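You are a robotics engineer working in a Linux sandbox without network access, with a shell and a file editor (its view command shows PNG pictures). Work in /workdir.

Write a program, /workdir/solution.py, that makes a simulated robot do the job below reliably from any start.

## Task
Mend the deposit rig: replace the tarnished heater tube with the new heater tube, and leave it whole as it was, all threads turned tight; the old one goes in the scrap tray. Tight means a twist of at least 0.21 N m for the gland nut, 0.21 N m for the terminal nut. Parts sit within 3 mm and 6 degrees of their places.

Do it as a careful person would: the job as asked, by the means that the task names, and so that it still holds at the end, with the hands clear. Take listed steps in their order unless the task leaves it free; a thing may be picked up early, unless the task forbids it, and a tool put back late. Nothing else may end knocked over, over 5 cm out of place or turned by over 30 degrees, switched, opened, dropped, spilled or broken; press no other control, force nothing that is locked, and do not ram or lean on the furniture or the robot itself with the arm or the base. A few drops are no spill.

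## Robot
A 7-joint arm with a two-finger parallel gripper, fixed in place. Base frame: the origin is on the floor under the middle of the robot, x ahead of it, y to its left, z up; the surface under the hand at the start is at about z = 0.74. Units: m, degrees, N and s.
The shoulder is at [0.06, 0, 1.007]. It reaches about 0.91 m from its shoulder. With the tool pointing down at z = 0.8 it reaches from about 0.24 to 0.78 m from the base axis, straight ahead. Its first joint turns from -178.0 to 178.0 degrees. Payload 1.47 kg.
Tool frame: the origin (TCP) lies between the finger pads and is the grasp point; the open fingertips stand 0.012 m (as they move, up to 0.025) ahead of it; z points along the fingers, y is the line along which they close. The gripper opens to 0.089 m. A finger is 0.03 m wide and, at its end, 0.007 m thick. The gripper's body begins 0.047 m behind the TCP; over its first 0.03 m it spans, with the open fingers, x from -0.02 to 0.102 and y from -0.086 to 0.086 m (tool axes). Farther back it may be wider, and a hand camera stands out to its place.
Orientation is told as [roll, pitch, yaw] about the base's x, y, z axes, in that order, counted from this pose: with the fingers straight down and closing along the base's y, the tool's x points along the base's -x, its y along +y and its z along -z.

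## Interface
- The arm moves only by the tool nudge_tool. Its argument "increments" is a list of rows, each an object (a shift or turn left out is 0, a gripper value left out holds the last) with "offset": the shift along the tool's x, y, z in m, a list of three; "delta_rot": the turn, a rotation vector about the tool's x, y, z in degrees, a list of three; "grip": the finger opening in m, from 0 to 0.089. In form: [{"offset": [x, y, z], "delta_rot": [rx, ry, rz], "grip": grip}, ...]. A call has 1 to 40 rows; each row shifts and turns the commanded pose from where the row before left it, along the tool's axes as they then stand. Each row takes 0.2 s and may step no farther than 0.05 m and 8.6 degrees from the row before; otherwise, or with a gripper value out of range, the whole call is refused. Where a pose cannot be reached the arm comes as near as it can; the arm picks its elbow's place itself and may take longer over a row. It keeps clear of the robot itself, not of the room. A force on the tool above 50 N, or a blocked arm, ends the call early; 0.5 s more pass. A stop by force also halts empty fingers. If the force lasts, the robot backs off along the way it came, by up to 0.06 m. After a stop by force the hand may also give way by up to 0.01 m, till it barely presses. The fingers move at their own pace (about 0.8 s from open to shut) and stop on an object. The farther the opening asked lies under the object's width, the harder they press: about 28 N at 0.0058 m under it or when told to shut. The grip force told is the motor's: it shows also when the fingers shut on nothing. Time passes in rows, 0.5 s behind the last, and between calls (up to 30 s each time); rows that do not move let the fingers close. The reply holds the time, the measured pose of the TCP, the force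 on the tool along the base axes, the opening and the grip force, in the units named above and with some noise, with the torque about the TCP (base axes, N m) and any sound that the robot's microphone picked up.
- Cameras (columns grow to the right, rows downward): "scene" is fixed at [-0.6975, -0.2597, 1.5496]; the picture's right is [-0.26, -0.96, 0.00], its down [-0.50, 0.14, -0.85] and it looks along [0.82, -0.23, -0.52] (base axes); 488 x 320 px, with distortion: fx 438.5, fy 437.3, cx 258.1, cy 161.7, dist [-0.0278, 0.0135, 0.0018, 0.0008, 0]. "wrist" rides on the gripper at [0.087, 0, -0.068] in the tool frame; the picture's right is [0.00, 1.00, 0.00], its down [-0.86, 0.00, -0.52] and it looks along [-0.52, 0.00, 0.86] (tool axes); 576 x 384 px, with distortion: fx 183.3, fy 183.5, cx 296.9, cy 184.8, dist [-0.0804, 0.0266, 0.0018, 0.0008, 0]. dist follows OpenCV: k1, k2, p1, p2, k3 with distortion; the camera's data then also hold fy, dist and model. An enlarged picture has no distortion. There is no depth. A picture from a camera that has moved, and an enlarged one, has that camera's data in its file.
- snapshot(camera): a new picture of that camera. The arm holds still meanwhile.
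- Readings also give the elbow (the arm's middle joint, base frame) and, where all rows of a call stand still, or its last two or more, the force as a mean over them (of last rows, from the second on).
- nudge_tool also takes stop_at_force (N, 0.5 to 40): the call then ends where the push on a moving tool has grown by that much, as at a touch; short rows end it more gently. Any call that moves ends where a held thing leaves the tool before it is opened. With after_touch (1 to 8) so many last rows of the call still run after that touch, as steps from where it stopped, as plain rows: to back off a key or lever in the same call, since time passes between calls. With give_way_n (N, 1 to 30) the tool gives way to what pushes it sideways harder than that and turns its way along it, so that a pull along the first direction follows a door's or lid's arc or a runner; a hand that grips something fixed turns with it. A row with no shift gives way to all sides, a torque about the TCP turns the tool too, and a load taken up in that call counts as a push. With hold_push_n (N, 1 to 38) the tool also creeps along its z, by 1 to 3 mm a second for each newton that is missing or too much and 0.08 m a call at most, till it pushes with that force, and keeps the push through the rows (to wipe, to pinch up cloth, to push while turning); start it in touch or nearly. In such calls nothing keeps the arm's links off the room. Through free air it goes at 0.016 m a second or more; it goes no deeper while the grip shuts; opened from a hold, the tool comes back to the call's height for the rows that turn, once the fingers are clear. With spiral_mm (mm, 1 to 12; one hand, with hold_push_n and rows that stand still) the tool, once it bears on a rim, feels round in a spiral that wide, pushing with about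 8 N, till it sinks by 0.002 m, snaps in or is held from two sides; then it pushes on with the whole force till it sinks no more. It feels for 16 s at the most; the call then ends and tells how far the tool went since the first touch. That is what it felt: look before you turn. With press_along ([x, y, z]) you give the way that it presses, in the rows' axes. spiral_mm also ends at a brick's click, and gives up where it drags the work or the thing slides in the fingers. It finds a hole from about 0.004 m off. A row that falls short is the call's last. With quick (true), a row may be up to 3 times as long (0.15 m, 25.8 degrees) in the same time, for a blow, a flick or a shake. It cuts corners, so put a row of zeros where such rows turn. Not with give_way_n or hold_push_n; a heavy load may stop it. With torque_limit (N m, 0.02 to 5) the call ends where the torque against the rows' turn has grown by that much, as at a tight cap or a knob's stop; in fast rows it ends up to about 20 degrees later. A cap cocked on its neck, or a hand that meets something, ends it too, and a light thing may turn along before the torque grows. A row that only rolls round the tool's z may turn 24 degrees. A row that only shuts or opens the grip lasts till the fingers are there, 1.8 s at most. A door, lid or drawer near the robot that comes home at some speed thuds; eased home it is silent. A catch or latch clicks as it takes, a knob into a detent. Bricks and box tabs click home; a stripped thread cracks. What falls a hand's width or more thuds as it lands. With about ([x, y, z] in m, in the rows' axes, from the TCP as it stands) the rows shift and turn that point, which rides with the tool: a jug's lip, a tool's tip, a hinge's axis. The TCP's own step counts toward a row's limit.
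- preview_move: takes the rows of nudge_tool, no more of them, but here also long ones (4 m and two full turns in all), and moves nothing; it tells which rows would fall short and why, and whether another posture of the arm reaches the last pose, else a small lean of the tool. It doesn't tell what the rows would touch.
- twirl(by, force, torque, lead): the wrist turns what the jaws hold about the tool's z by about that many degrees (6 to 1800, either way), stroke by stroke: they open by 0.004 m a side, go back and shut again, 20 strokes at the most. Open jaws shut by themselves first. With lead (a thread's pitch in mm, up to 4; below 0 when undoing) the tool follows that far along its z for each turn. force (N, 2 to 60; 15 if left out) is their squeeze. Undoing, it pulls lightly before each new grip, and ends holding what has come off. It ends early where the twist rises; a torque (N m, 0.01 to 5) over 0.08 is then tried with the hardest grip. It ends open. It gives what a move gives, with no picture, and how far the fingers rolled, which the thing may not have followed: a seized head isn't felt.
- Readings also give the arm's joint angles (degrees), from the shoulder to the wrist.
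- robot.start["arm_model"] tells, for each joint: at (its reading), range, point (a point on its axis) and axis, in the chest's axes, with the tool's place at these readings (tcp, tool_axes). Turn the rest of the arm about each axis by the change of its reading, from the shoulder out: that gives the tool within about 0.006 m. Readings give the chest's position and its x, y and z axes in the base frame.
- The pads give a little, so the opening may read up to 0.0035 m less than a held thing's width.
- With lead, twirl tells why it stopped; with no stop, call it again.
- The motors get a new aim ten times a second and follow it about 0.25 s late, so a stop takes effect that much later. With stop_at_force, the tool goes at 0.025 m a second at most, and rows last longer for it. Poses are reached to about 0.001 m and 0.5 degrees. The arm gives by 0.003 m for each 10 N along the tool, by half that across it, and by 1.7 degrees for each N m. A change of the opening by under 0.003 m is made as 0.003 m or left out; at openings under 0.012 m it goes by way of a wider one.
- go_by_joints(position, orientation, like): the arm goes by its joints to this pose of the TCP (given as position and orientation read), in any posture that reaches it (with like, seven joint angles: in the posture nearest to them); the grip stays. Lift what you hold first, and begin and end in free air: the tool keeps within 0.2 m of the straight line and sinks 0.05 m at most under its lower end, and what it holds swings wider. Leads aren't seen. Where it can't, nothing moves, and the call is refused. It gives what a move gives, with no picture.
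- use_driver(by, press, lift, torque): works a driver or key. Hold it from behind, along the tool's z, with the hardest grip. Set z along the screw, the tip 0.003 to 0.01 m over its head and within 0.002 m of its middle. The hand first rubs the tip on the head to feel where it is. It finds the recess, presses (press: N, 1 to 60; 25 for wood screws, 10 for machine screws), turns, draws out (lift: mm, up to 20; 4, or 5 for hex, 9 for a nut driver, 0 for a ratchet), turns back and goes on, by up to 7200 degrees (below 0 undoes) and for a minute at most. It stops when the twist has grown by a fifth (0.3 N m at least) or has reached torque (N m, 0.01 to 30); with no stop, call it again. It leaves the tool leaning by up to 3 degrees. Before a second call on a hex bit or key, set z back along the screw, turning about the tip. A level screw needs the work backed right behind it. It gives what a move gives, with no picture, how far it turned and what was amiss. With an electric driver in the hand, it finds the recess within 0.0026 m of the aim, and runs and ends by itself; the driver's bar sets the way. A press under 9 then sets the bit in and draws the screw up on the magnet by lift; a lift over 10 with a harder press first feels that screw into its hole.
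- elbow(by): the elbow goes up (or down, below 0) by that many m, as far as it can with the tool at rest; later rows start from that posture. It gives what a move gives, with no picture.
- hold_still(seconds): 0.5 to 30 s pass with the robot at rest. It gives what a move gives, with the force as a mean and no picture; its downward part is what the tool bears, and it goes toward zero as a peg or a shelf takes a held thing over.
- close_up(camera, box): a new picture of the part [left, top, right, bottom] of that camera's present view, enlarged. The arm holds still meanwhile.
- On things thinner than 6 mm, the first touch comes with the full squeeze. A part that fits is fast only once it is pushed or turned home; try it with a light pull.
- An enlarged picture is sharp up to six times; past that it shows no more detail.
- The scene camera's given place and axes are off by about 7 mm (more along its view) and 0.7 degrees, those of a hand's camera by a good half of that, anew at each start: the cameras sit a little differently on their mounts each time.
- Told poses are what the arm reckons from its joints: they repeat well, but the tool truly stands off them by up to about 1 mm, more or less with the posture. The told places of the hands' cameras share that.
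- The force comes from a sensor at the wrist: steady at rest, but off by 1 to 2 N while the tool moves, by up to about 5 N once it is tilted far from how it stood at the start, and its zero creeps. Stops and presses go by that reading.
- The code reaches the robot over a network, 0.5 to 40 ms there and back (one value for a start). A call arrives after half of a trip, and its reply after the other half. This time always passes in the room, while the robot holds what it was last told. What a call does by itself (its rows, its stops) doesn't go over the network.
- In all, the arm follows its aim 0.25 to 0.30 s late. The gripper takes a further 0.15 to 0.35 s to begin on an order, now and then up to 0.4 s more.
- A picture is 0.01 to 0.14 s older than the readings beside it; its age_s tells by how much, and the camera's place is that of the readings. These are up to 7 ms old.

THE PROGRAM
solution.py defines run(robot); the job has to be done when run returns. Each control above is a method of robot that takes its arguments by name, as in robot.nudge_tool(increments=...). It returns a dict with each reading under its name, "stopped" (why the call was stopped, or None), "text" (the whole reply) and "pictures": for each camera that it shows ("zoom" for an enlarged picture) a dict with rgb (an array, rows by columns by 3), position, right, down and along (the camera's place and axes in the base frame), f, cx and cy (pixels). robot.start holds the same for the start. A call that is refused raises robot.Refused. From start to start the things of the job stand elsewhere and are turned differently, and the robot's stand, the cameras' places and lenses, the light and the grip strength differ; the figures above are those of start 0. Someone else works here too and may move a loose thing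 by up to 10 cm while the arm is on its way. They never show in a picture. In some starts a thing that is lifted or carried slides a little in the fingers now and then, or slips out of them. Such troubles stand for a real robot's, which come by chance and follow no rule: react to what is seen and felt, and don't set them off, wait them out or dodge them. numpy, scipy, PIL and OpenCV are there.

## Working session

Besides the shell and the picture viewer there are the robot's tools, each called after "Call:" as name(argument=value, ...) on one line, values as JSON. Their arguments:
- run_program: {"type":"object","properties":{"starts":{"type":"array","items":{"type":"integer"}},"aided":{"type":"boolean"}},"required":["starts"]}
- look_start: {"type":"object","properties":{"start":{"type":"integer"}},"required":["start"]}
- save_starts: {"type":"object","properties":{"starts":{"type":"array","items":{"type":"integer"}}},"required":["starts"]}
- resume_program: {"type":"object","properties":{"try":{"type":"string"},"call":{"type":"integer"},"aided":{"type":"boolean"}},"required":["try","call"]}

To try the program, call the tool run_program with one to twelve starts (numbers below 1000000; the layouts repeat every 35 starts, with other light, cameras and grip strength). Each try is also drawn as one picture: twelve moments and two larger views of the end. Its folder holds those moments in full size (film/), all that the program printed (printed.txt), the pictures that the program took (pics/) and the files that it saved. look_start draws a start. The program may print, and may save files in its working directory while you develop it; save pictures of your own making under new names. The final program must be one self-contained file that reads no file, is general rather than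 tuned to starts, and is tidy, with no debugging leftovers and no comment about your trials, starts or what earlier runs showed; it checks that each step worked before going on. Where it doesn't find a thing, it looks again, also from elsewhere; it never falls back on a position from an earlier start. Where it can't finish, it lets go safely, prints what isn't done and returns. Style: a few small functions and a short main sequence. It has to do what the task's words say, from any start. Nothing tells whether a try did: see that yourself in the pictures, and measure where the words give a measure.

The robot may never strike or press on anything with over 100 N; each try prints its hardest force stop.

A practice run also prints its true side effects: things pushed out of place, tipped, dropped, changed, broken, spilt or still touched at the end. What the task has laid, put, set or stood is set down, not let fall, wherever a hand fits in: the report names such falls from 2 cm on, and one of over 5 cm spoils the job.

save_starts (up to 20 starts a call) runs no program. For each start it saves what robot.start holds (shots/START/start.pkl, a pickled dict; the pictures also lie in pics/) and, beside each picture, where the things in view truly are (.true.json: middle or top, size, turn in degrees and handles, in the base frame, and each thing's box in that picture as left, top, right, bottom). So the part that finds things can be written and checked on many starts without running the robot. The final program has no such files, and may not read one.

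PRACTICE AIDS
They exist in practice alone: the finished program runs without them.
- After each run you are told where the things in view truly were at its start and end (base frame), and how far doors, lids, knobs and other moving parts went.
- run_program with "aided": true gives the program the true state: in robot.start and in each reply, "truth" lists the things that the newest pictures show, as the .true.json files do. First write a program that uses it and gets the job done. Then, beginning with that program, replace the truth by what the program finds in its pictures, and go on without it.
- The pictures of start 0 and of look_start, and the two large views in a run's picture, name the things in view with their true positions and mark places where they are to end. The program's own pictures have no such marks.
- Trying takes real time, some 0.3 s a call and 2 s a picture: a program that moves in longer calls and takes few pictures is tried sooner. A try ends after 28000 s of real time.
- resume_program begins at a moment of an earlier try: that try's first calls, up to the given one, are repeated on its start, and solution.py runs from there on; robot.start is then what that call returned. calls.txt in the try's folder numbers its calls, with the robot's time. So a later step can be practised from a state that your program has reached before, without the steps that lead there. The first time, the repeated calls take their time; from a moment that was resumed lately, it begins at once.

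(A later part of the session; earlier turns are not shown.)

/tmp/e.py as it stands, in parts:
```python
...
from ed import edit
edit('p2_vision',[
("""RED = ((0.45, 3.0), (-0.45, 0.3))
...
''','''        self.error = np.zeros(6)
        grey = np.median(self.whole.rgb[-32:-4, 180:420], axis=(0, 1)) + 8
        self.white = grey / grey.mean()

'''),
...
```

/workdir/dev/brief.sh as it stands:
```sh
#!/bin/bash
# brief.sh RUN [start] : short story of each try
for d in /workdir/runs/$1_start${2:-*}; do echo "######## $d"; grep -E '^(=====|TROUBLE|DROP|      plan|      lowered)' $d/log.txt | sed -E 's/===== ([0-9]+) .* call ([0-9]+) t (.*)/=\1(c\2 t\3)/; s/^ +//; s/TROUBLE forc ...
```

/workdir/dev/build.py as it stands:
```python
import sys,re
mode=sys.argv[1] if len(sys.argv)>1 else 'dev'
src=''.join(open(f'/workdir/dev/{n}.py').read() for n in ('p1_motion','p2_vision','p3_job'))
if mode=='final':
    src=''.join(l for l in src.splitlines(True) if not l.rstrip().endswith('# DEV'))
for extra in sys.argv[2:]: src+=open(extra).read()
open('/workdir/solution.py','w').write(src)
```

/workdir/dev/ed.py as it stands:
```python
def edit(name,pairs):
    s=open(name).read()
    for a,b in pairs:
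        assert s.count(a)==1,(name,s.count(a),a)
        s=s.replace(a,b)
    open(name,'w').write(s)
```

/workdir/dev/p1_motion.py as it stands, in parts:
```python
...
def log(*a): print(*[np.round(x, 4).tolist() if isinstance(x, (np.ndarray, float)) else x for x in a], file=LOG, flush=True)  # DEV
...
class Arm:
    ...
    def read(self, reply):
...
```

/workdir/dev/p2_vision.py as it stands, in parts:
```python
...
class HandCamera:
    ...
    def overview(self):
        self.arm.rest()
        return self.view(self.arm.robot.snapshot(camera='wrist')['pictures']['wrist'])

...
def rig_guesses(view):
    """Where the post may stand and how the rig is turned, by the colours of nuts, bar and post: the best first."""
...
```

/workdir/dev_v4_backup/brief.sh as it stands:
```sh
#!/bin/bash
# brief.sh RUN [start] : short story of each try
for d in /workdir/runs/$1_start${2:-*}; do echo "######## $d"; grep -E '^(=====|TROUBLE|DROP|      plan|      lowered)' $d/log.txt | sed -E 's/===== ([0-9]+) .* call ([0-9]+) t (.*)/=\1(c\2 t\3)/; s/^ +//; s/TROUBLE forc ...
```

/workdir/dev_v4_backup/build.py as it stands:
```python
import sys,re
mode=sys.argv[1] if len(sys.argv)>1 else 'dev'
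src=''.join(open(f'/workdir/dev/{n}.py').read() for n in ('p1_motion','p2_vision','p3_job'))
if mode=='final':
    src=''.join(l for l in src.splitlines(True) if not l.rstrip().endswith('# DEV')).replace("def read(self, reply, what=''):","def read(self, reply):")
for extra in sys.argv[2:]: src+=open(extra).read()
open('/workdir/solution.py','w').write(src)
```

View /workdir/pics/s.png

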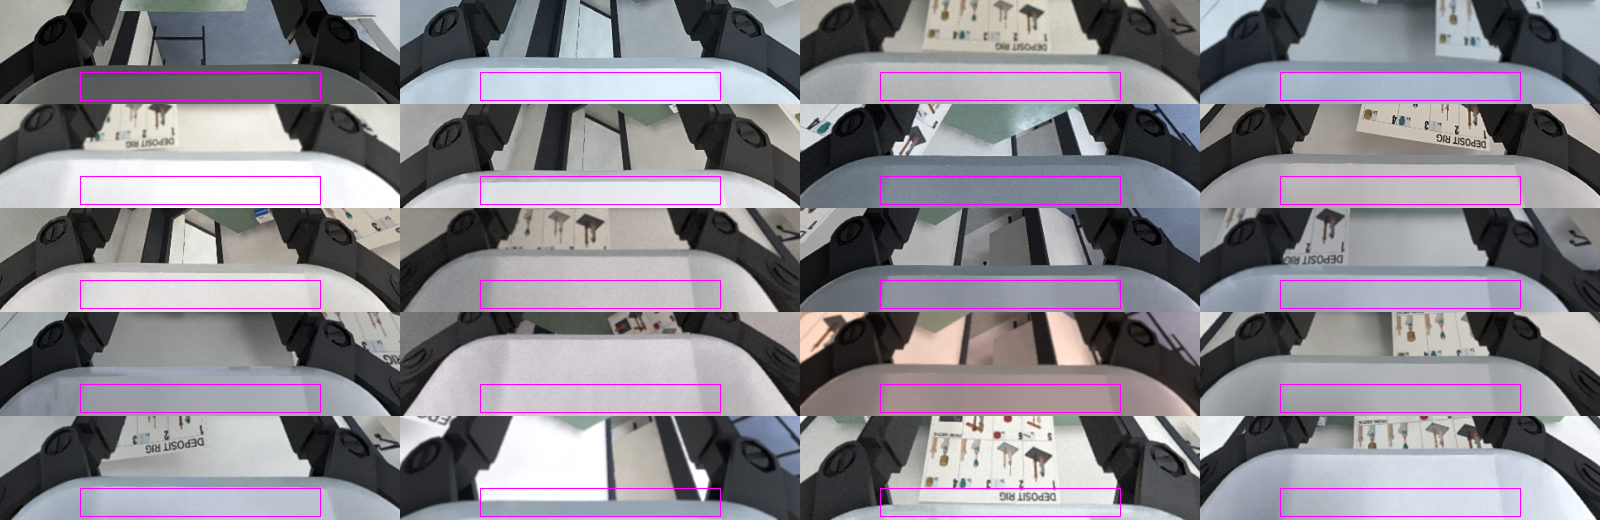

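```bash
cd /workdir/dev; python - <<'E'
s=open('/tmp/e.py').read().replace("'p2_vision'","'p2_vision.py'")
s=s.replace("""        grey = np.median(self.whole.rgb[-32:-4, 180:420], axis=(0, 1)) + 8
        self.white = grey / grey.mean()
""","""        self.white = np.ones(3)
""")
s+='''
edit('p2_vision.py',[("""    def look(self, shape, poses, margin):""",\'\'\'    def balance(self):
        """Measures the colour cast on the grey body of the gripper, at the foot of the picture."""
        grey = np.median(self.overview().rgb[-8:-2, 220:380], axis=(0, 1)) + 8
        self.white = self.white * grey / grey.mean()
        log('white', self.white)  # DEV

    def look(self, shape, poses, margin):\'\'\'),
("how the camera sits on its mount and how it sees the grey gripper.","how the camera sits on its mount and for its colour cast.")])
edit('p3_job.py',[("""            for score, place, yaw in rig_guesses(self.camera.overview()):""","""            self.camera.balance()
            for score, place, yaw in rig_guesses(self.camera.overview()):""")])
'''
exec(s)
E
python build.py dev; cd ..; python -c "import solution"; rm -f log.txt
```

```text
(no output)
```

Call:
run_program(starts=[84,14,86,87,88,89,105,106,107,110,111,112], aided=true)

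```text
start 84: the program ran to its end; ended at 1176 s after 342 calls; force stops 0; side effects: none; picture: runs/032_start84/film.png
truly, at the start (base frame, m): new heater tube middle [0.578, -0.431, 0.824], turned -131.0 degrees; bus bar middle [0.449, -0.492, 0.895], turned -45.0 degrees; gland nut middle [0.41, -0.453, 0.867], turned -45.0 degrees; terminal nut middle [0.449, -0.492, 0.908], turned -45.0 degrees; tray top [0.261, -0.658, 0.744], turned -135.0 degrees
truly, at the end (base frame, m): new heater tube middle [0.41, -0.453, 0.835], turned -135.0 degrees; bus bar middle [0.449, -0.492, 0.895], turned -45.0 degrees; gland nut middle [0.41, -0.453, 0.867], turned -117.0 degrees; terminal nut middle [0.449, -0.492, 0.908], turned 111.0 degrees; tarnished heater tube middle [0.262, -0.661, 0.747], turned -45.0 degrees; tray top [0.261, -0.658, 0.744], turned -135.0 degrees; scrap tray middle [0.261, -0.658, 0.751], turned -135.0 degrees; heater tube holder middle [0.594, -0.413, 0.762], turned -131.0 degrees
Mishap: the gland nut is not in the fingers.
The rig is mended.

start 14: the program ran to its end; ended at 1142 s after 311 calls; force stops 0; side effects: none; picture: runs/032_start14/film.png
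truly, at the start (base frame, m): new heater tube middle [0.578, -0.431, 0.824], turned -131.0 degrees; bus bar middle [0.449, -0.492, 0.895], turned -45.0 degrees; gland nut middle [0.41, -0.453, 0.867], turned -45.0 degrees; terminal nut middle [0.449, -0.492, 0.908], turned -45.0 degrees; tarnished heater tube middle [0.41, -0.453, 0.834], turned -45.0 degrees; tray top [0.261, -0.658, 0.744], turned -135.0 degrees
truly, at the end (base frame, m): new heater tube middle [0.41, -0.453, 0.834], turned -135.0 degrees; bus bar middle [0.448, -0.492, 0.895], turned -45.0 degrees; gland nut middle [0.41, -0.453, 0.867], turned 61.0 degrees; terminal nut middle [0.449, -0.492, 0.908], turned 103.0 degrees; tarnished heater tube middle [0.261, -0.659, 0.747], turned -45.0 degrees; tray top [0.261, -0.658, 0.744], turned -135.0 degrees; scrap tray middle [0.261, -0.658, 0.751], turned -135.0 degrees; heater tube holder middle [0.594, -0.413, 0.762], turned -131.0 degrees
The rig is mended.

start 86: the program ran to its end; ended at 1158 s after 316 calls; force stops 0; side effects: none; picture: runs/032_start86/film.png
truly, at the start (base frame, m): new heater tube middle [0.572, -0.103, 0.824], turned -73.0 degrees; bus bar middle [0.565, -0.23, 0.895], turned 0.0 degrees; gland nut middle [0.51, -0.23, 0.867], turned 0.0 degrees; terminal nut middle [0.565, -0.23, 0.908], turned 0.0 degrees; tarnished heater tube middle [0.51, -0.23, 0.834], turned 0.0 degrees; tray top [0.55, -0.48, 0.744], turned -90.0 degrees; heater tube holder middle [0.565, -0.08, 0.762], turned -73.0 degrees
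truly, at the end (base frame, m): new heater tube middle [0.51, -0.23, 0.835], turned -60.0 degrees; bus bar middle [0.566, -0.23, 0.895], turned -1.0 degrees; gland nut middle [0.51, -0.23, 0.867], turned -138.0 degrees; terminal nut middle [0.565, -0.23, 0.908], turned 123.0 degrees; tarnished heater tube middle [0.552, -0.48, 0.747], turned 0.0 degrees; tray top [0.55, -0.48, 0.744], turned -90.0 degrees; scrap tray middle [0.55, -0.48, 0.751], turned -90.0 degrees; heater tube holder middle [0.565, -0.08, 0.762], turned -73.0 degrees; leaflet middle [0.832, -0.236, 0.873], turned -72.0 degrees
The rig is mended.

start 87: the program ran to its end; ended at 1443 s after 426 calls; force stops 0; side effects: none; picture: runs/032_start87/film.png
truly, at the start (base frame, m): new heater tube middle [0.574, -0.267, 0.824], turned -174.0 degrees; bus bar middle [0.449, -0.421, 0.895], turned -45.0 degrees; gland nut middle [0.41, -0.382, 0.867], turned -45.0 degrees; terminal nut middle [0.449, -0.421, 0.908], turned -45.0 degrees; tarnished heater tube middle [0.41, -0.382, 0.834], turned -45.0 degrees; tray top [0.262, -0.587, 0.744], turned -135.0 degrees
truly, at the end (base frame, m): new heater tube middle [0.41, -0.381, 0.834], turned 169.0 degrees; bus bar middle [0.449, -0.421, 0.895], turned -45.0 degrees; gland nut middle [0.41, -0.382, 0.867], turned 81.0 degrees; terminal nut middle [0.449, -0.421, 0.908], turned 106.0 degrees; tarnished heater tube middle [0.26, -0.59, 0.747], turned -44.0 degrees; tray top [0.261, -0.587, 0.744], turned -135.0 degrees; scrap tray middle [0.261, -0.587, 0.751], turned -135.0 degrees; leaflet middle [0.583, -0.633, 0.873], turned -126.0 degrees; heater tube holder middle [0.598, -0.264, 0.762], turned -174.0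 degrees
Mishap: a move was stopped: stopped in row 5: the held thing left the tool.
Mishap: the gland nut has not come off its thread.
Mishap: the gland nut has not come off its thread.
Mishap: a move was stopped: stopped in row 4: the held thing left the tool.
Mishap: a move was stopped: stopped in row 9: the held thing left the tool.
Mishap: the new tube is not seated.
The rig is mended.

start 88: the program ran to its end; ended at 1258 s after 374 calls; force stops 0; side effects: none; picture: runs/032_start88/film.png
truly, at the start (base frame, m): new heater tube middle [0.643, 0.232, 0.824], turned -94.0 degrees; bus bar middle [0.615, 0.02, 0.895], turned 0.0 degrees; gland nut middle [0.56, 0.02, 0.867], turned 0.0 degrees; terminal nut middle [0.615, 0.02, 0.908], turned 0.0 degrees; tarnished heater tube middle [0.56, 0.02, 0.834], turned 0.0 degrees; tray top [0.6, -0.23, 0.744], turned -90.0 degrees
truly, at the end (base frame, m): new heater tube middle [0.56, 0.02, 0.834], turned -120.0 degrees; bus bar middle [0.616, 0.02, 0.895], turned 0.0 degrees; gland nut middle [0.56, 0.02, 0.867], turned 158.0 degrees; terminal nut middle [0.615, 0.02, 0.908], turned 151.0 degrees; tarnished heater tube middle [0.603, -0.232, 0.747], turned 0.0 degrees; tray top [0.6, -0.23, 0.744], turned -90.0 degrees; scrap tray middle [0.6, -0.23, 0.751], turned -90.0 degrees
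Mishap: a move was stopped: stopped in row 5: the held thing left the tool.
Mishap: the bus bar is not in the fingers.
The rig is mended.

start 89: the program ran to its end; ended at 1353 s after 470 calls; force stops 0; side effects: none; picture: runs/032_start89/film.png
truly, at the start (base frame, m): new heater tube middle [0.652, -0.16, 0.824], turned -77.0 degrees; bus bar middle [0.615, -0.28, 0.895], turned 0.0 degrees; gland nut middle [0.56, -0.28, 0.867], turned 0.0 degrees; terminal nut middle [0.615, -0.28, 0.908], turned 0.0 degrees; tray top [0.6, -0.53, 0.744], turned -90.0 degrees
truly, at the end (base frame, m): new heater tube middle [0.56, -0.28, 0.835], turned 120.0 degrees; bus bar middle [0.616, -0.28, 0.895], turned 0.0 degrees; gland nut middle [0.56, -0.28, 0.867], turned 37.0 degrees; terminal nut middle [0.615, -0.28, 0.908], turned 28.0 degrees; tarnished heater tube middle [0.601, -0.532, 0.747], turned 0.0 degrees; tray top [0.6, -0.53, 0.744], turned -90.0 degrees; scrap tray middle [0.6, -0.53, 0.751], turned -90.0 degrees; leaflet middle [0.864, -0.298, 0.873], turned -83.0 degrees; heater tube holder middle [0.641, -0.139, 0.762], turned -84.0 degrees
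Mishap: a move was stopped: stopped in row 9: the held thing left the tool.
Mishap: the fingers met something at the new tube.
Mishap: the fingers met something at the new tube.
Mishap: a move was stopped: stopped in row 12: the held thing left the tool.
The rig is mended.

start 105: the program ran to its end; ended at 1117 s after 312 calls; force stops 0; side effects: none; picture: runs/032_start105/film.png
truly, at the start (base frame, m): new heater tube middle [0.509, -0.551, 0.824], turned 176.0 degrees; bus bar middle [0.37, -0.565, 0.895], turned -90.0 degrees; gland nut middle [0.37, -0.51, 0.867], turned -90.0 degrees; terminal nut middle [0.37, -0.565, 0.908], turned -90.0 degrees; tray top [0.12, -0.55, 0.744], turned 180.0 degrees; scrap tray middle [0.12, -0.55, 0.751], turned 180.0 degrees
truly, at the end (base frame, m): new heater tube middle [0.37, -0.51, 0.835], turned 150.0 degrees; bus bar middle [0.37, -0.565, 0.895], turned -90.0 degrees; gland nut middle [0.37, -0.51, 0.867], turned 50.0 degrees; terminal nut middle [0.37, -0.565, 0.908], turned -83.0 degrees; tarnished heater tube middle [0.12, -0.545, 0.747], turned -90.0 degrees; tray top [0.12, -0.55, 0.744], turned 180.0 degrees; scrap tray middle [0.12, -0.55, 0.751], turned 180.0 degrees; leaflet middle [0.284, -0.828, 0.873], turned -168.0 degrees; heater tube holder middle [0.533, -0.553, 0.762], turned 176.0 degrees
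The rig is mended.

start 106: the program ran to its end; ended at 1150 s after 326 calls; force stops 0; side effects: none; picture: runs/032_start106/film.png
truly, at the start (base frame, m): new heater tube middle [0.262, 0.587, 0.824], turned -54.0 degrees; bus bar middle [0.385, 0.555, 0.895], turned 45.0 degrees; gland nut middle [0.346, 0.516, 0.867], turned 45.0 degrees; terminal nut middle [0.385, 0.555, 0.908], turned 45.0 degrees; tray top [0.552, 0.368, 0.744], turned -45.0 degrees
truly, at the end (base frame, m): new heater tube middle [0.347, 0.516, 0.834], turned -75.0 degrees; bus bar middle [0.385, 0.555, 0.895], turned 45.0 degrees; gland nut middle [0.346, 0.516, 0.867], turned -2.0 degrees; terminal nut middle [0.385, 0.555, 0.908], turned 40.0 degrees; tarnished heater tube middle [0.554, 0.366, 0.747], turned 45.0 degrees; tray top [0.552, 0.368, 0.744], turned -45.0 degrees; scrap tray middle [0.552, 0.368, 0.751], turned -45.0 degrees; heater tube holder middle [0.248, 0.606, 0.762], turned -54.0 degrees; leaflet middle [0.543, 0.751, 0.873], turned -33.0 degrees
Mishap: a move was stopped: stopped in row 3: the held thing left the tool.
The rig is mended.

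start 107: the program ran to its end; ended at 1141 s after 317 calls; force stops 0; side effects: none; picture: runs/032_start107/film.png
truly, at the start (base frame, m): new heater tube middle [0.695, -0.266, 0.824], turned -68.0 degrees; bus bar middle [0.565, -0.33, 0.895], turned 0.0 degrees; gland nut middle [0.51, -0.33, 0.867], turned 0.0 degrees; terminal nut middle [0.565, -0.33, 0.908], turned 0.0 degrees; tarnished heater tube middle [0.51, -0.33, 0.834], turned 0.0 degrees; tray top [0.55, -0.58, 0.744], turned -90.0 degrees
truly, at the end (base frame, m): new heater tube middle [0.51, -0.329, 0.834], turned -30.0 degrees; bus bar middle [0.566, -0.33, 0.895], turned 0.0 degrees; gland nut middle [0.51, -0.33, 0.867], turned 74.0 degrees; terminal nut middle [0.565, -0.33, 0.908], turned 140.0 degrees; tarnished heater tube middle [0.55, -0.582, 0.747], turned 0.0 degrees; tray top [0.551, -0.58, 0.744], turned -90.0 degrees; scrap tray middle [0.551, -0.58, 0.751], turned -90.0 degrees; heater tube holder middle [0.686, -0.244, 0.762], turned -68.0 degrees
The rig is mended.

start 110: the program ran to its end; ended at 1227 s after 363 calls; force stops 0; side effects: none; picture: runs/032_start110/film.png
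truly, at the start (base frame, m): new heater tube middle [0.245, 0.533, 0.824], turned -41.0 degrees; bus bar middle [0.421, 0.52, 0.895], turned 45.0 degrees; gland nut middle [0.382, 0.481, 0.867], turned 45.0 degrees; terminal nut middle [0.421, 0.52, 0.908], turned 45.0 degrees; tarnished heater tube middle [0.382, 0.481, 0.834], turned 45.0 degrees; tray top [0.587, 0.332, 0.744], turned -45.0 degrees
truly, at the end (base frame, m): new heater tube middle [0.382, 0.481, 0.834], turned -68.0 degrees; bus bar middle [0.421, 0.52, 0.895], turned 45.0 degrees; gland nut middle [0.382, 0.481, 0.867], turned 90.0 degrees; terminal nut middle [0.421, 0.52, 0.908], turned 44.0 degrees; tarnished heater tube middle [0.587, 0.329, 0.747], turned 44.0 degrees; tray top [0.587, 0.333, 0.744], turned -45.0 degrees; scrap tray middle [0.587, 0.333, 0.751], turned -45.0 degrees; heater tube holder middle [0.227, 0.548, 0.762], turned -41.0 degrees
Mishap: the insulator bush is not seen in the fingers.
Mishap: the bus bar is not in the fingers.
The rig is mended.

start 111: the program ran to its end; ended at 1196 s after 348 calls; force stops 0; side effects: none; picture: runs/032_start111/film.png
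truly, at the start (base frame, m): new heater tube middle [0.639, -0.288, 0.824], turned -157.0 degrees; bus bar middle [0.52, -0.421, 0.895], turned -45.0 degrees; gland nut middle [0.481, -0.382, 0.867], turned -45.0 degrees; terminal nut middle [0.52, -0.421, 0.908], turned -45.0 degrees; tarnished heater tube middle [0.481, -0.382, 0.834], turned -45.0 degrees; tray top [0.332, -0.587, 0.744], turned -135.0 degrees
truly, at the end (base frame, m): new heater tube middle [0.481, -0.382, 0.835], turned -178.0 degrees; bus bar middle [0.52, -0.421, 0.895], turned -45.0 degrees; gland nut middle [0.481, -0.382, 0.867], turned -104.0 degrees; terminal nut middle [0.52, -0.421, 0.908], turned 154.0 degrees; tarnished heater tube middle [0.333, -0.589, 0.747], turned -45.0 degrees; tray top [0.332, -0.587, 0.744], turned -135.0 degrees; scrap tray middle [0.332, -0.587, 0.751], turned -135.0 degrees; leaflet middle [0.717, -0.618, 0.873], turned -150.0 degrees; heater tube holder middle [0.661, -0.278, 0.762], turned -157.0 degrees
Mishap: a move was stopped: stopped in row 11: the held thing left the tool.
Mishap: the insulator bush does not come up.
Mishap: a move was stopped: stopped in row 26: the held thing left the tool.
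The rig is mended.

start 112: the program ran to its end; ended at 1161 s after 344 calls; force stops 0; side effects: none; picture: runs/032_start112/film.png
truly, at the start (base frame, m): new heater tube middle [0.43, 0.467, 0.824], turned -112.0 degrees; bus bar middle [0.565, 0.27, 0.895], turned 0.0 degrees; gland nut middle [0.51, 0.27, 0.867], turned 0.0 degrees; terminal nut middle [0.565, 0.27, 0.908], turned 0.0 degrees; tray top [0.55, 0.02, 0.744], turned -90.0 degrees
truly, at the end (base frame, m): new heater tube middle [0.51, 0.27, 0.835], turned -150.0 degrees; bus bar middle [0.565, 0.271, 0.895], turned 0.0 degrees; gland nut middle [0.51, 0.27, 0.867], turned 129.0 degrees; terminal nut middle [0.565, 0.27, 0.908], turned 13.0 degrees; tarnished heater tube middle [0.551, 0.018, 0.747], turned 0.0 degrees; tray top [0.55, 0.02, 0.744], turned -90.0 degrees; scrap tray middle [0.55, 0.02, 0.751], turned -90.0 degrees; leaflet middle [0.847, 0.351, 0.873], turned -109.0 degrees; heater tube holder middle [0.439, 0.489, 0.762], turned -112.0 degrees
Mishap: the new tube is not seated.
The rig is mended.
```

```bash
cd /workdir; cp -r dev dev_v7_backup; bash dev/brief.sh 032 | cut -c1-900
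```

```text
######## /workdir/runs/032_start105
The rig is mended.
######## /workdir/runs/032_start106
=9(c237 t846.3);plan 0 0 uv [-0.14, -0.238] side 0 lean 0 top 1 ready;TROUBLE a move was stopped: stopped in row 3: the held thing left the tool;plan 0 0 uv [-0.14, -0.246] side -3 lean 0 top 1 ready;low 0.8902
The rig is mended.
######## /workdir/runs/032_start107
The rig is mended.
######## /workdir/runs/032_start110
=7(c175 t629.6);plan 0 0 uv [-0.14, -0.17] side 0 lean 0 top 1 ready;TROUBLE the insulator bush is not seen in the fingers;plan 11 11 uv [-0.2, -0.065] side 0 lean 0 top 1 ;low 0.7342;plan 14 10 uv [-0.2, -0.055] side 91 lean 17 top 0 ready;low 0.8662
=9(c258 t884.6);plan 0 0 uv [-0.14, -0.239] side 0 lean 0 top 1 ready;TROUBLE the bus bar is not in the fingers;plan 0 0 uv [-0.139, -0.14] side 1 lean 0 top 1 ready;low 0.8902
The rig is mended.
######## /workdir/runs/032_start111
=1(c44 t80.4);plan 15 9 uv [-0.14, 0.005] side 125 lean 0 top 1 ;TROUBLE a move was stopped: stopped in row 11: the held thing left the tool
=4(c106 t531.7);TROUBLE the insulator bush does not come up;plan 8 8 uv [-0.14, -0.17] side 0 lean 0 top 1 ;low 0.7386
=6(c168 t632.7);TROUBLE a move was stopped: stopped in row 26: the held thing left the tool
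The rig is mended.
######## /workdir/runs/032_start112
=6(c148 t576.9);low 0.7539;TROUBLE the new tube is not seated;low 0.757
The rig is mended.
######## /workdir/runs/032_start14
The rig is mended.
######## /workdir/runs/032_start84
=8(c201 t699.5);plan 0 0 uv [-0.138, -0.065] side 0 lean 0 top 1 ready;TROUBLE the gland nut is not in the fingers;plan 0 0 uv [-0.158, -0.151] side 0 lean 0 top 1 ready;low 0.8613
The rig is mended.
######## /workdir/runs/032_start86
The rig is mended.
######## /workdir/runs/032_start87
=3(c81 t339.9);TROUBLE a move was stopped: stopped in row 5: the held thing left the tool;TROUBLE the gland nut has not come off its thread;TROUBLE the gland nut has not come off its thread;TROUBLE a move was stopped: stopped in row 4: the held thing left the tool;plan 4 4 uv [-0.14, -0.1] side -10 lean 0 top 1 ;low 0.741
=4(c160 t771.9);plan 8 8 uv [-0.14, -0.17] side 0 lean 0 top 1 ;TROUBLE a move was stopped: stopped in row 9: the held thing left the tool
=6(c226 t869.2);low 0.7541;TROUBLE the new tube is not seated
The rig is mended.
######## /workdir/runs/032_start88
=8(c203 t718.4);plan 0 0 uv [-0.14, -0.1] side 0 lean 0 top 1 ready;TROUBLE a move was stopped: stopped in row 5: the held thing left the tool;plan 0 0 uv [-0.129, -0.139] side 0 lean 0 top 1 ready;low 0.8613
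=9(c271 t933.6);plan 0 0 uv [-0.139, -0.242] side 0 lean 0 top 1 ready;TROUBLE the bus bar is not in the fingers;plan 0 0 uv [-0.104, -0.194] side 2 lean 0 top 1 ready;low 0.89
The rig is mended.
######## /workdir/runs/032_start89
=6(c148 t583.8);TROUBLE a move was stopped: stopped in row 9: the held thing left the tool;plan 1330 169 uv [0.099, 0.088] side 20 lean 8 top 0 ;TROUBLE the fingers met something at the new tube;plan 1334 173 uv [0.119, 0.093] side 20 lean 0 top 0 ;TROUBLE the fingers met something at the new tube;plan 1374 201 uv [0.141, 0.102] side 20 lean -17 top 0 ;plan 23 22 uv [-0.135, -0.322] side 20 lean -17 top 0 ;TROUBLE a move was stopped: stopped in row 12: the held thing left the tool;plan 201 201 uv [0.144, -0.136] side -4 lean -17 top 0 ;plan 21 21 uv [-0.13, 0.105] side -4 lean -17 top 0 ;low 0.7456;plan 58 58 uv [-0.253, 0.112] side -4 lean -17 top 0 ready;low 0.7708
The rig is mended.
```

```bash
cd /workdir; awk '/^===== 3/,/^===== 4/' runs/032_start87/log.txt | cut -c1-260 | sed -E "s/T \[[^]]*\] //; s/q \[[^]]*\]//" | head -90
```

```text
===== 3 take off the gland nut call 81 t 339.9
   .  t 342.4 [0.1423, -0.4518, 0.9842] [0.1, -0.2, 134.9] F [-0.3, 0.0, -0.2] w 0.0337 0.0   
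   .  t 345.3 [0.4098, -0.3818, 0.9844] [0.1, -0.2, 134.8] F [-0.4, 0.2, -0.1] w 0.0337 0.0   
   .  t 346.8 [0.4105, -0.3812, 0.9494] [0.1, 0.0, 134.9] F [-0.3, 0.2, -0.1] w 0.0337 0.1   
   .  t 347.8 [0.4104, -0.3812, 0.9493] [0.1, 0.0, 134.9] F [-0.5, 0.2, 0.0] w 0.0337 0.0   
      sight 16 0.6974 0.9048 [0.4096, -0.3815, 0.8545] z [0.0, 0.0, 1.0] yaw -45.0316
   seen gland nut [0.4096, -0.3815, 0.8545] [[0.41, -0.382, 0.867], [0.855, 0.88], -45.0, 0]
   .  t 349.1 [0.4104, -0.3813, 0.9493] [0.1, 0.0, 134.9] F [-0.4, 0.0, 0.0] w 0.0455 0.0   
   .  t 350.0 [0.4094, -0.3815, 0.9269] [0.1, 0.0, 134.8] F [-0.3, 0.0, -0.1] w 0.0455 0.0   
   .  t 352.1 [0.4102, -0.3811, 0.8863] [0.1, 0.0, 134.9] F [-0.4, 0.0, 0.1] w 0.0455 0.0   
   .  t 413.4 [0.4098, -0.3816, 0.8891] [0.7, 0.0, -165.6] F [-0.3, 0.0, -0.3] w 0.0455 0.0   fingers rolled: -600.0 | strokes: 6
   .  t 414.1 [0.4096, -0.3815, 0.889] [0.2, -0.2, -165.6] F [-0.4, -0.2, 0.0] w 0.0455 0.1   
   .  t 464.2 [0.41, -0.3819, 0.8922] [0.1, -0.3, -105.6] F [-0.4, 0.1, 0.0] w 0.0452 0.2   fingers rolled: -600.0 | strokes: 5
   .  t 464.9 [0.4095, -0.3813, 0.8923] [0.1, -0.3, -105.6] F [-0.2, 0.1, -0.2] w 0.0452 0.1   
   .  t 496.5 [0.4103, -0.3813, 0.8986] [-0.3, 0.0, -75.4] F [0.0, 0.2, -1.2] w 0.0301 28.1  STOP it has come off its thread and is still held fingers rolled: -390.0 | strokes: 3
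   .  t 498.4 [0.4104, -0.3815, 0.9371] [-0.3, 0.0, -75.4] F [-0.6, 0.3, -0.2] w 0.0059 26.9  STOP stopped in row 5: the held thing left the tool 
TROUBLE a move was stopped: stopped in row 5: the held thing left the tool
   .  t 499.5 [0.4105, -0.3815, 0.937] [-0.3, 0.0, -75.4] F [-0.5, 0.3, -0.4] w 0.0059 26.6   
   .  t 500.5 [0.4104, -0.3815, 0.937] [-0.3, 0.0, -75.4] F [-0.4, 0.2, -0.4] w 0.0059 27.1   
   .  t 501.6 [0.4104, -0.3815, 0.9371] [-0.3, 0.0, -75.4] F [-0.3, 0.3, -0.3] w 0.022 0.0   
   .  t 502.6 [0.4104, -0.3814, 0.9851] [-0.3, 0.0, -75.4] F [-0.3, 0.3, -0.3] w 0.022 0.2   
   .  t 506.9 [0.411, -0.3812, 0.985] [0.0, 0.0, 135.2] F [-0.7, 0.0, -0.2] w 0.022 0.0   
   .  t 507.6 [0.4106, -0.3815, 0.985] [0.0, 0.0, 135.3] F [-0.3, 0.2, -0.3] w 0.022 0.0   
   .  t 508.6 [0.4106, -0.3815, 0.985] [0.0, 0.0, 135.3] F [-0.4, 0.3, -0.2] w 0.022 0.0   
      sight 18 0.5978 0.2511 [0.3829, -0.3747, 0.7565] z [0.6099, 0.7925, -0.0012] yaw -126.6772
   seen gland nut None [[0.41, -0.382, 0.873], [0.861, 0.886], 107.0, 0]
   .  t 515.1 [0.4095, -0.3814, 0.9501] [0.0, -0.1, 135.3] F [-0.5, 0.2, 0.0] w 0.022 0.0   
   .  t 516.1 [0.4094, -0.3814, 0.9503] [0.0, 0.0, 135.3] F [-0.3, 0.5, -0.4] w 0.022 0.0   
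      sight 19 0.6963 0.9069 [0.4099, -0.3815, 0.8607] z [0.0, 0.0, 1.0] yaw -44.807
   seen gland nut [0.4099, -0.3815, 0.8607] [[0.41, -0.382, 0.873], [0.861, 0.886], 107.0, 0]
   .  t 517.6 [0.4095, -0.3813, 0.9503] [0.0, 0.0, 135.3] F [-0.4, 0.2, -0.2] w 0.0461 0.0   
   .  t 518.3 [0.4094, -0.3817, 0.9333] [0.0, -0.1, 135.3] F [-0.5, 0.2, -0.1] w 0.0461 0.1   
   .  t 520.5 [0.4097, -0.3817, 0.8937] [0.0, -0.1, 135.3] F [-0.4, 0.2, 0.0] w 0.0461 0.2   
   .  t 569.5 [0.4097, -0.3818, 0.8942] [0.0, -0.3, 165.2] F [-0.4, 0.3, 0.0] w 0.0455 0.0  STOP it turns too hard, or the strokes slip, at about 0.50 N m fingers rolled: -170.0 | strokes: 6
TROUBLE the gland nut has not come off its thread
   .  t 570.6 [0.4097, -0.3818, 0.8942] [0.0, -0.3, 165.2] F [-0.5, 0.3, -0.2] w 0.0455 0.1   
   .  t 571.6 [0.4097, -0.3818, 0.8942] [0.0, -0.3, 165.2] F [-0.4, 0.4, -0.2] w 0.0455 0.1   
   .  t 572.7 [0.4097, -0.3818, 0.8942] [0.0, -0.3, 165.2] F [-0.5, 0.3, 0.1] w 0.0596 0.0   
   .  t 573.9 [0.4098, -0.3813, 0.9848] [0.0, -0.3, 165.3] F [-0.5, 0.4, -0.5] w 0.0592 0.1   
   .  t 575.2 [0.4095, -0.3821, 0.9855] [0.0, -0.3, 135.0] F [-0.5, 0.3, 0.1] w 0.0596 0.1   
   .  t 576.1 [0.4093, -0.382, 0.9501] [0.1, 0.1, 135.1] F [-0.5, 0.3, 0.2] w 0.0596 0.2   
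   .  t 577.1 [0.4092, -0.382, 0.9502] [0.1, 0.1, 135.1] F [-0.2, 0.3, -0.1] w 0.0596 0.1   
      sight 21 0.7138 0.9093 [0.4099, -0.3815, 0.8607] z [0.0, 0.0, 1.0] yaw -44.807
   seen gland nut [0.4099, -0.3815, 0.8607] [[0.41, -0.382, 0.873], [0.861, 0.886], 104.0, 0]
   .  t 578.4 [0.4092, -0.382, 0.9502] [0.1, 0.1, 135.1] F [-0.4, 0.2, 0.0] w 0.0464 0.1   
   .  t 579.1 [0.41, -0.3816, 0.934] [0.1, 0.1, 135.1] F [-0.6, 0.3, -0.2] w 0.0464 0.2   
   .  t 581.3 [0.4099, -0.3818, 0.8934] [0.1, 0.1, 135.1] F [-0.6, 0.1, 0.2] w 0.0464 0.0   
   .  t 629.7 [0.4102, -0.382, 0.8943] [-0.1, 0.3, 136.6] F [-0.3, 0.5, 0.0] w 0.0455 0.1  STOP it turns too hard, or the strokes slip, at about 0.51 N m fingers rolled: -169.0 | strokes: 6
TROUBLE the gland nut has not come off its thread
   .  t 630.8 [0.4102, -0.382, 0.8943] [-0.1, 0.3, 136.6] F [-0.6, 0.7, -0.1] w 0.0455 0.1   
   .  t 631.8 [0.4102, -0.3819, 0.8943] [-0.1, 0.3, 136.6] F [-0.4, 0.5, 0.1] w 0.0455 0.1   
   .  t 632.9 [0.4102, -0.382, 0.8943] [-0.1, 0.3, 136.6] F [-0.4, 0.9, 0.0] w 0.0605 0.1   
   .  t 634.1 [0.4106, -0.3814, 0.9849] [-0.1, 0.3, 136.6] F [-0.5, 0.3, -0.5] w 0.0605 0.0   
   .  t 634.8 [0.4092, -0.3822, 0.9499] [-0.2, -0.2, 135.0] F [-0.8, 1.0, -0.7] w 0.0605 0.1   
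   .  t 635.8 [0.4094, -0.3818, 0.9497] [-0.2, -0.1, 135.1] F [-0.5, 0.4, -0.1] w 0.0605 0.1   
      sight 23 0.7078 0.9099 [0.4098, -0.3815, 0.8608] z [0.0, 0.0, 1.0] yaw -44.807
   seen gland nut [0.4098, -0.3815, 0.8608] [[0.41, -0.382, 0.873], [0.861, 0.886], 105.0, 0]
   .  t 637.1 [0.4094, -0.3818, 0.9497] [-0.2, -0.1, 135.1] F [-0.6, 0.4, -0.1] w 0.0464 0.1   
   .  t 637.9 [0.409, -0.3815, 0.9334] [-0.1, 0.1, 135.1] F [-1.2, 0.7, -0.2] w 0.0464 0.0   
   .  t 640.0 [0.4093, -0.3819, 0.8936] [-0.1, 0.1, 135.1] F [-0.6, 0.5, -0.1] w 0.0464 0.0   
   .  t 680.8 [0.4099, -0.3827, 0.8988] [0.1, 0.0, -75.3] F [-0.5, 0.4, -1.3] w 0.0292 28.0  STOP it has come off its thread and is still held fingers rolled: -332.0 | strokes: 6
   .  t 682.4 [0.4099, -0.3827, 0.9295] [0.1, 0.0, -75.3] F [-0.7, 0.7, -0.1] w 0.0059 26.9  STOP stopped in row 4: the held thing left the tool 
TROUBLE a move was stopped: stopped in row 4: the held thing left the tool
   .  t 683.5 [0.4099, -0.3827, 0.9296] [0.1, 0.0, -75.3] F [-0.6, 0.4, -0.1] w 0.0059 26.9   
   .  t 684.5 [0.4099, -0.3827, 0.9296] [0.1, 0.0, -75.3] F [-0.7, 0.4, -0.3] w 0.0059 27.2   
   .  t 685.6 [0.4099, -0.3827, 0.9296] [0.1, 0.0, -75.3] F [-0.6, 0.5, -0.2] w 0.022 0.1   
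   .  t 686.5 [0.4097, -0.3827, 0.984] [0.1, 0.0, -75.3] F [-0.3, 0.2, -0.6] w 0.022 0.1   
   .  t 690.9 [0.4103, -0.383, 0.9866] [0.0, -0.1, 135.1] F [-0.8, 0.5, -0.4] w 0.022 0.0   
   .  t 691.6 [0.4093, -0.3823, 0.9858] [0.1, -0.1, 135.3] F [-0.7, 0.6, -0.5] w 0.022 0.1   
   .  t 692.6 [0.4096, -0.3828, 0.9862] [0.1, -0.1, 135.2] F [-0.6, 0.5, -0.3] w 0.022 0.0   
      sight 25 0.534 0.2948 [0.4037, -0.3575, 0.763] z [-0.763, -0.6464, -0.0027] yaw 40.6139
   seen gland nut None [[0.41, -0.382, 0.873], [0.861, 0.886], -89.0, 0]
   .  t 699.4 [0.4099, -0.3809, 0.9514] [0.0, -0.1, 135.2] F [-0.4, 0.4, 0.1] w 0.022 0.1   
   .  t 700.4 [0.4097, -0.381, 0.9515] [0.1, -0.1, 135.2] F [-0.6, 0.4, -0.3] w 0.022 0.1   
      sight 26 0.7058 0.9057 [0.4097, -0.3815, 0.8607] z [0.0, 0.0, 1.0] yaw -44.807
   seen gland nut [0.4097, -0.3815, 0.8607] [[0.41, -0.382, 0.873], [0.861, 0.886], -89.0, 0]
   .  t 701.8 [0.4097, -0.3809, 0.9515] [0.1, -0.1, 135.2] F [-0.6, 0.5, -0.1] w 0.0461 0.0   
   .  t 702.6 [0.4093, -0.3821, 0.9344] [0.1, -0.2, 135.2] F [-0.6, 0.7, 0.1] w 0.0461 0.0   
   .  t 704.7 [0.4098, -0.3817, 0.8941] [0.0, -0.1, 135.2] F [-0.8, 0.4, 0.1] w 0.0461 0.1   
   .  t 756.0 [0.4101, -0.3818, 0.9003] [-0.2, -0.5, 125.6] F [-0.6, 0.4, -1.2] w 0.0301 28.1  STOP it has come off its thread and is still held fingers rolled: -351.0 | strokes: 6
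   .  t 759.1 [0.4093, -0.3815, 0.9635] [-0.2, -0.5, 125.6] F [-0.6, 0.2, -1.5] w 0.0295 27.4   
      plan 4 4 uv [-0.14, -0.1] side -10 lean 0 top 1 
   .  t 762.4 [0.2391, -0.3533, 0.966] [0.3, 0.1, 125.7] F [-0.6, 0.7, -1.3] w 0.0295 27.9   
   .  t 765.3 [0.2408, -0.3538, 0.8077] [-0.2, 0.0, 125.7] F [-0.7, 0.6, -1.4] w 0.0295 28.6   
   .  t 768.6 [0.2415, -0.3539, 0.774] [-0.2, 0.0, 125.7] F [-0.6, 0.3, -0.5] w 0.0295 27.2  STOP stopped in row 14: the force on the tool changed by as much as was asked 
      lowered gland nut [0.2415, -0.3537, 0.741]
   .  t 769.7 [0.2415, -0.3539, 0.7741] [-0.2, 0.0, 125.7] F [-0.5, 0.4, -0.2] w 0.0412 0.0   
   .  t 770.8 [0.2405, -0.354, 0.8145] [-0.2, 0.1, 125.7] F [-0.6, 0.2, 0.1] w 0.0412 0.2   
   .  t 771.9 [0.2405, -0.3541, 0.814] [-0.2, 0.0, 125.7] F [-0.5, 0.4, -0.2] w 0.0412 0.1   
===== 4 take off the insulator bush call 160 t 771.9
```

```bash
cd /workdir; for s in 112 87; do echo "#### $s"; awk '/^===== 6/,/^===== 7/' runs/032_start$s/log.txt | grep -v '^   \.' | cut -c1-230; done; echo "#### 111";  awk '/^===== 4/,/^===== 5/' runs/032_start111/log.txt | cut -c1-230 | sed -E "s/q \[[^]]*\]//"| head -30; echo '### 110'; awk '/^===== 7/,/^===== 8/' runs/032_start110/log.txt | grep -v '^   \.' | cut -c1-230
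```

```text
#### 112
===== 6 fit the new tube call 148 t 576.9
      sight 23 0.7307 0.9995 [0.4395, 0.4893, 0.74] z [0.0, 0.0, 1.0] yaw 68.1737
holder [0.4417, 0.4887, 0.77] [[0.439, 0.489, 0.762], [0.74, 0.784], -112.0, 0]
      sight 24 0.5897 None [0.4303, 0.4662, 0.744] z [0.0, 0.0, 1.0] yaw 0.0
   seen new tube [0.4303, 0.4662, 0.744] [[0.43, 0.467, 0.824], [0.744, 0.905], -112.0, 0]
      lowered new tube [0.5103, 0.2707, 0.7539]
      sight 25 0.7401 None [0.5118, 0.2699, 0.7568] z [0.0, 0.0, 1.0] yaw -0.4216
   seen new tube [0.5118, 0.2699, 0.7568] [[0.51, 0.27, 0.835], [0.754, 0.915], -164.0, 0]
TROUBLE the new tube is not seated
      sight 28 0.817 0.9998 [0.4396, 0.4895, 0.74] z [0.0, 0.0, 1.0] yaw 68.2517
holder [0.4417, 0.4887, 0.77] [[0.439, 0.489, 0.762], [0.74, 0.784], -112.0, 0]
      sight 29 0.1526 None [0.4462, 0.5068, 0.744] z [0.0, 0.0, 1.0] yaw 0.0
   seen new tube None [[0.51, 0.27, 0.835], [0.754, 0.915], -164.0, 0]
      sight 30 0.7488 None [0.5119, 0.2701, 0.7569] z [0.0, 0.0, 1.0] yaw -0.4216
   seen new tube [0.5119, 0.2701, 0.7569] [[0.51, 0.27, 0.835], [0.754, 0.915], -164.0, 0]
      lowered new tube [0.5102, 0.2702, 0.757]
      sight 31 0.7421 None [0.5113, 0.2694, 0.7564] z [0.0, 0.0, 1.0] yaw -0.4216
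   seen new tube [0.5113, 0.2694, 0.7564] [[0.51, 0.27, 0.835], [0.754, 0.915], -166.0, 0]
===== 7 put back the insulator bush call 211 t 680.1
#### 87
===== 6 fit the new tube call 226 t 869.2
      sight 39 0.777 0.9727 [0.5976, -0.2638, 0.74] z [0.0, 0.0, 1.0] yaw 6.276
holder [0.5985, -0.2627, 0.77] [[0.597, -0.264, 0.762], [0.74, 0.784], -174.0, 0]
      sight 40 0.6807 None [0.5734, -0.2665, 0.744] z [0.0, 0.0, 1.0] yaw 0.0
   seen new tube [0.5734, -0.2665, 0.744] [[0.574, -0.267, 0.824], [0.744, 0.905], -174.0, 0]
      lowered new tube [0.4098, -0.3813, 0.7541]
      sight 41 0.7799 None [0.4108, -0.3826, 0.7566] z [0.0, 0.0, 1.0] yaw -44.807
   seen new tube [0.4108, -0.3826, 0.7566] [[0.41, -0.382, 0.835], [0.754, 0.915], 170.0, 0]
TROUBLE the new tube is not seated
      sight 44 0.8345 0.9729 [0.5977, -0.2637, 0.74] z [0.0, 0.0, 1.0] yaw 6.1891
holder [0.5986, -0.263, 0.77] [[0.598, -0.264, 0.762], [0.74, 0.784], -174.0, 0]
      sight 45 0.1582 None [0.6181, -0.2644, 0.744] z [0.0, 0.0, 1.0] yaw 0.0
   seen new tube None [[0.41, -0.382, 0.835], [0.754, 0.915], 170.0, 0]
      sight 46 0.7879 None [0.4108, -0.3823, 0.7561] z [0.0, 0.0, 1.0] yaw -44.807
   seen new tube [0.4108, -0.3823, 0.7561] [[0.41, -0.382, 0.835], [0.754, 0.915], 170.0, 0]
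===== 7 put back the insulator bush call 272 t 932.5
#### 111
===== 4 take off the insulator bush call 106 t 531.7
   .  t 533.3 [0.3113, -0.3541, 0.9851] [-0.1, 0.2, -104.8] F [0.2, -0.5, 0.0] T [0.11, 0.03, -0.01] w 0.0423 0.0   
   .  t 537.1 [0.4819, -0.3822, 0.9843] [0.1, -0.1, 135.1] F [0.3, -0.3, -0.2] T [0.06, 0.03, -0.01] w 0.0423 0.0   
   .  t 538.6 [0.4825, -0.3824, 0.9504] [0.1, -0.1, 135.1] F [0.1, 0.1, 0.0] T [0.01, 0.01, -0.01] w 0.0423 0.0   
   .  t 539.6 [0.4824, -0.3823, 0.9502] [0.1, -0.1, 135.1] F [0.4, 0.0, 0.1] T [0.02, 0.06, -0.01] w 0.0423 0.0   
      sight 19 0.6552 0.7812 [0.4816, -0.3812, 0.856] z [0.0, 0.0, 1.0] yaw -44.8931
   seen insulator bush [0.4816, -0.3812, 0.856] [[0.481, -0.382, 0.865], [0.857, 0.874], -45.0, 0]
   .  t 541.7 [0.4823, -0.3811, 0.9491] [0.1, -0.1, 135.1] F [0.6, -0.3, -0.2] T [0.08, 0.09, -0.01] w 0.0304 0.1   
   .  t 542.5 [0.4814, -0.3817, 0.9299] [0.1, -0.1, 135.1] F [0.5, 0.0, 0.1] T [0.02, 0.07, -0.01] w 0.0304 0.0   
   .  t 544.6 [0.4817, -0.3814, 0.8894] [0.1, -0.2, 135.1] F [0.5, -0.2, 0.5] T [0.05, 0.07, 0.01] w 0.0304 0.1   
   .  t 546.0 [0.4818, -0.3812, 0.8893] [0.1, -0.2, 135.1] F [0.8, 0.0, 0.4] T [0.04, 0.08, 0.0] w 0.015 28.1   
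   .  t 547.2 [0.4818, -0.3812, 0.8893] [0.1, -0.1, 135.1] F [0.7, 0.0, 0.4] T [0.05, 0.08, 0.01] w 0.015 27.3  STOP stopped in row 2: the force on the tool changed by as much as was asked 
   .  t 548.4 [0.4818, -0.3813, 0.8893] [0.1, -0.1, 135.1] F [0.6, -0.2, 0.5] T [0.05, 0.07, 0.0] w 0.0273 0.0   
   .  t 549.5 [0.4823, -0.3818, 0.9295] [0.1, -0.1, 135.1] F [0.5, -0.1, 0.3] T [0.03, 0.06, -0.01] w 0.0273 0.0   
TROUBLE the insulator bush does not come up
   .  t 550.6 [0.4823, -0.3818, 0.9292] [0.1, -0.1, 135.1] F [0.2, -0.1, 0.3] T [0.03, 0.03, -0.01] w 0.0273 0.0   
   .  t 551.6 [0.4823, -0.3818, 0.9292] [0.1, -0.1, 135.1] F [0.2, -0.3, 0.2] T [0.07, 0.02, -0.01] w 0.0273 0.1   
   .  t 552.8 [0.4823, -0.3818, 0.9292] [0.1, -0.1, 135.1] F [0.3, -0.3, 0.3] T [0.06, 0.04, -0.01] w 0.043 0.0   
   .  t 553.7 [0.4823, -0.3817, 0.9842] [0.1, -0.2, 135.1] F [0.4, -0.2, 0.0] T [0.04, 0.05, 0.0] w 0.043 0.0   
   .  t 555.3 [0.4817, -0.3812, 0.9505] [0.1, -0.1, 135.1] F [0.3, 0.0, 0.1] T [0.01, 0.04, 0.0] w 0.043 0.2   
   .  t 556.3 [0.4816, -0.3812, 0.9504] [0.1, -0.1, 135.1] F [0.2, 0.1, -0.1] T [0.0, 0.03, 0.0] w 0.043 0.2   
      sight 21 0.6672 0.7865 [0.4818, -0.3814, 0.8565] z [0.0, 0.0, 1.0] yaw -44.8931
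   seen insulator bush [0.4818, -0.3814, 0.8565] [[0.481, -0.382, 0.865], [0.857, 0.874], -45.0, 0]
   .  t 558.4 [0.4817, -0.3812, 0.9504] [0.1, -0.1, 135.1] F [0.3, 0.0, 0.3] T [0.02, 0.05, 0.0] w 0.0311 0.0   
   .  t 559.2 [0.4818, -0.3814, 0.9314] [0.1, -0.1, 135.1] F [0.4, -0.2, 0.4] T [0.05, 0.05, 0.0] w 0.0311 0.1   
   .  t 561.4 [0.482, -0.3812, 0.891] [0.1, -0.2, 135.1] F [0.7, -0.3, 0.2] T [0.06, 0.11, 0.0] w 0.0311 0.2   
   .  t 562.7 [0.4819, -0.3811, 0.8908] [0.1, -0.2, 135.1] F [0.3, -0.1, 0.2] T [0.03, 0.05, 0.0] w 0.0147 27.8   
   .  t 566.2 [0.4816, -0.3812, 0.9646] [0.1, -0.1, 135.1] F [0.5, -0.2, -0.1] T [0.07, 0.07, -0.01] w 0.0147 28.1   
      plan 8 8 uv [-0.14, -0.17] side 0 lean 0 top 1 
   .  t 570.1 [0.2623, -0.4019, 0.9677] [0.2, -0.2, 135.0] F [0.5, 0.1, 0.0] T [0.02, 0.07, -0.01] w 0.0147 27.7   
### 110
===== 7 put back the insulator bush call 175 t 629.6
      sight 26 0.7499 0.9216 [0.4038, 0.2607, 0.7398] z [-0.003, 0.0059, 1.0] yaw 0.2715
   seen insulator bush [0.4038, 0.2607, 0.7398] [[0.403, 0.261, 0.748], [0.74, 0.757], 45.0, 0]
      plan 0 0 uv [-0.14, -0.17] side 0 lean 0 top 1 ready
      hold 27 insulator bush 0.2413 was [0.3981, 0.0, 29.5829] is [-18.2385, 0.1089, 25.0701] z [0.2385, -0.0005, -0.9711] [0.3701, 0.4677, 0.9379] [[0.382, 0.481, 0.979], [0.971, 0.988], 60.0, 1]
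TROUBLE the insulator bush is not seen in the fingers
      plan 11 11 uv [-0.2, -0.065] side 0 lean 0 top 1 
      lowered insulator bush [0.2876, 0.2918, 0.7342]
      sight 29 0.7328 0.8377 [0.2943, 0.2855, 0.7473] z [-0.7188, 0.6951, -0.0118] yaw -42.6338
   seen insulator bush [0.2943, 0.2855, 0.7473] [[0.287, 0.292, 0.747], [0.738, 0.756], 45.0, 90]
      plan 14 10 uv [-0.2, -0.055] side 91 lean 17 top 0 ready
      hold 30 insulator bush 0.7868 was [-12.4074, 0.0, 26.625] is [-12.5332, -0.0576, 27.0234] z [0.9521, 0.0051, -0.3058] [0.3831, 0.4807, 0.9327] [[0.383, 0.481, 0.941], [0.933, 0.95], 36.0, 1]
      lowered insulator bush [0.383, 0.4805, 0.8662]
      sight 31 0.656 0.9042 [0.3825, 0.4804, 0.8578] z [0.0, 0.0, 1.0] yaw 45.1982
   seen insulator bush [0.3825, 0.4804, 0.8578] [[0.381, 0.481, 0.865], [0.857, 0.874], 44.0, 0]
===== 8 put back the gland nut call 224 t 717.9
```

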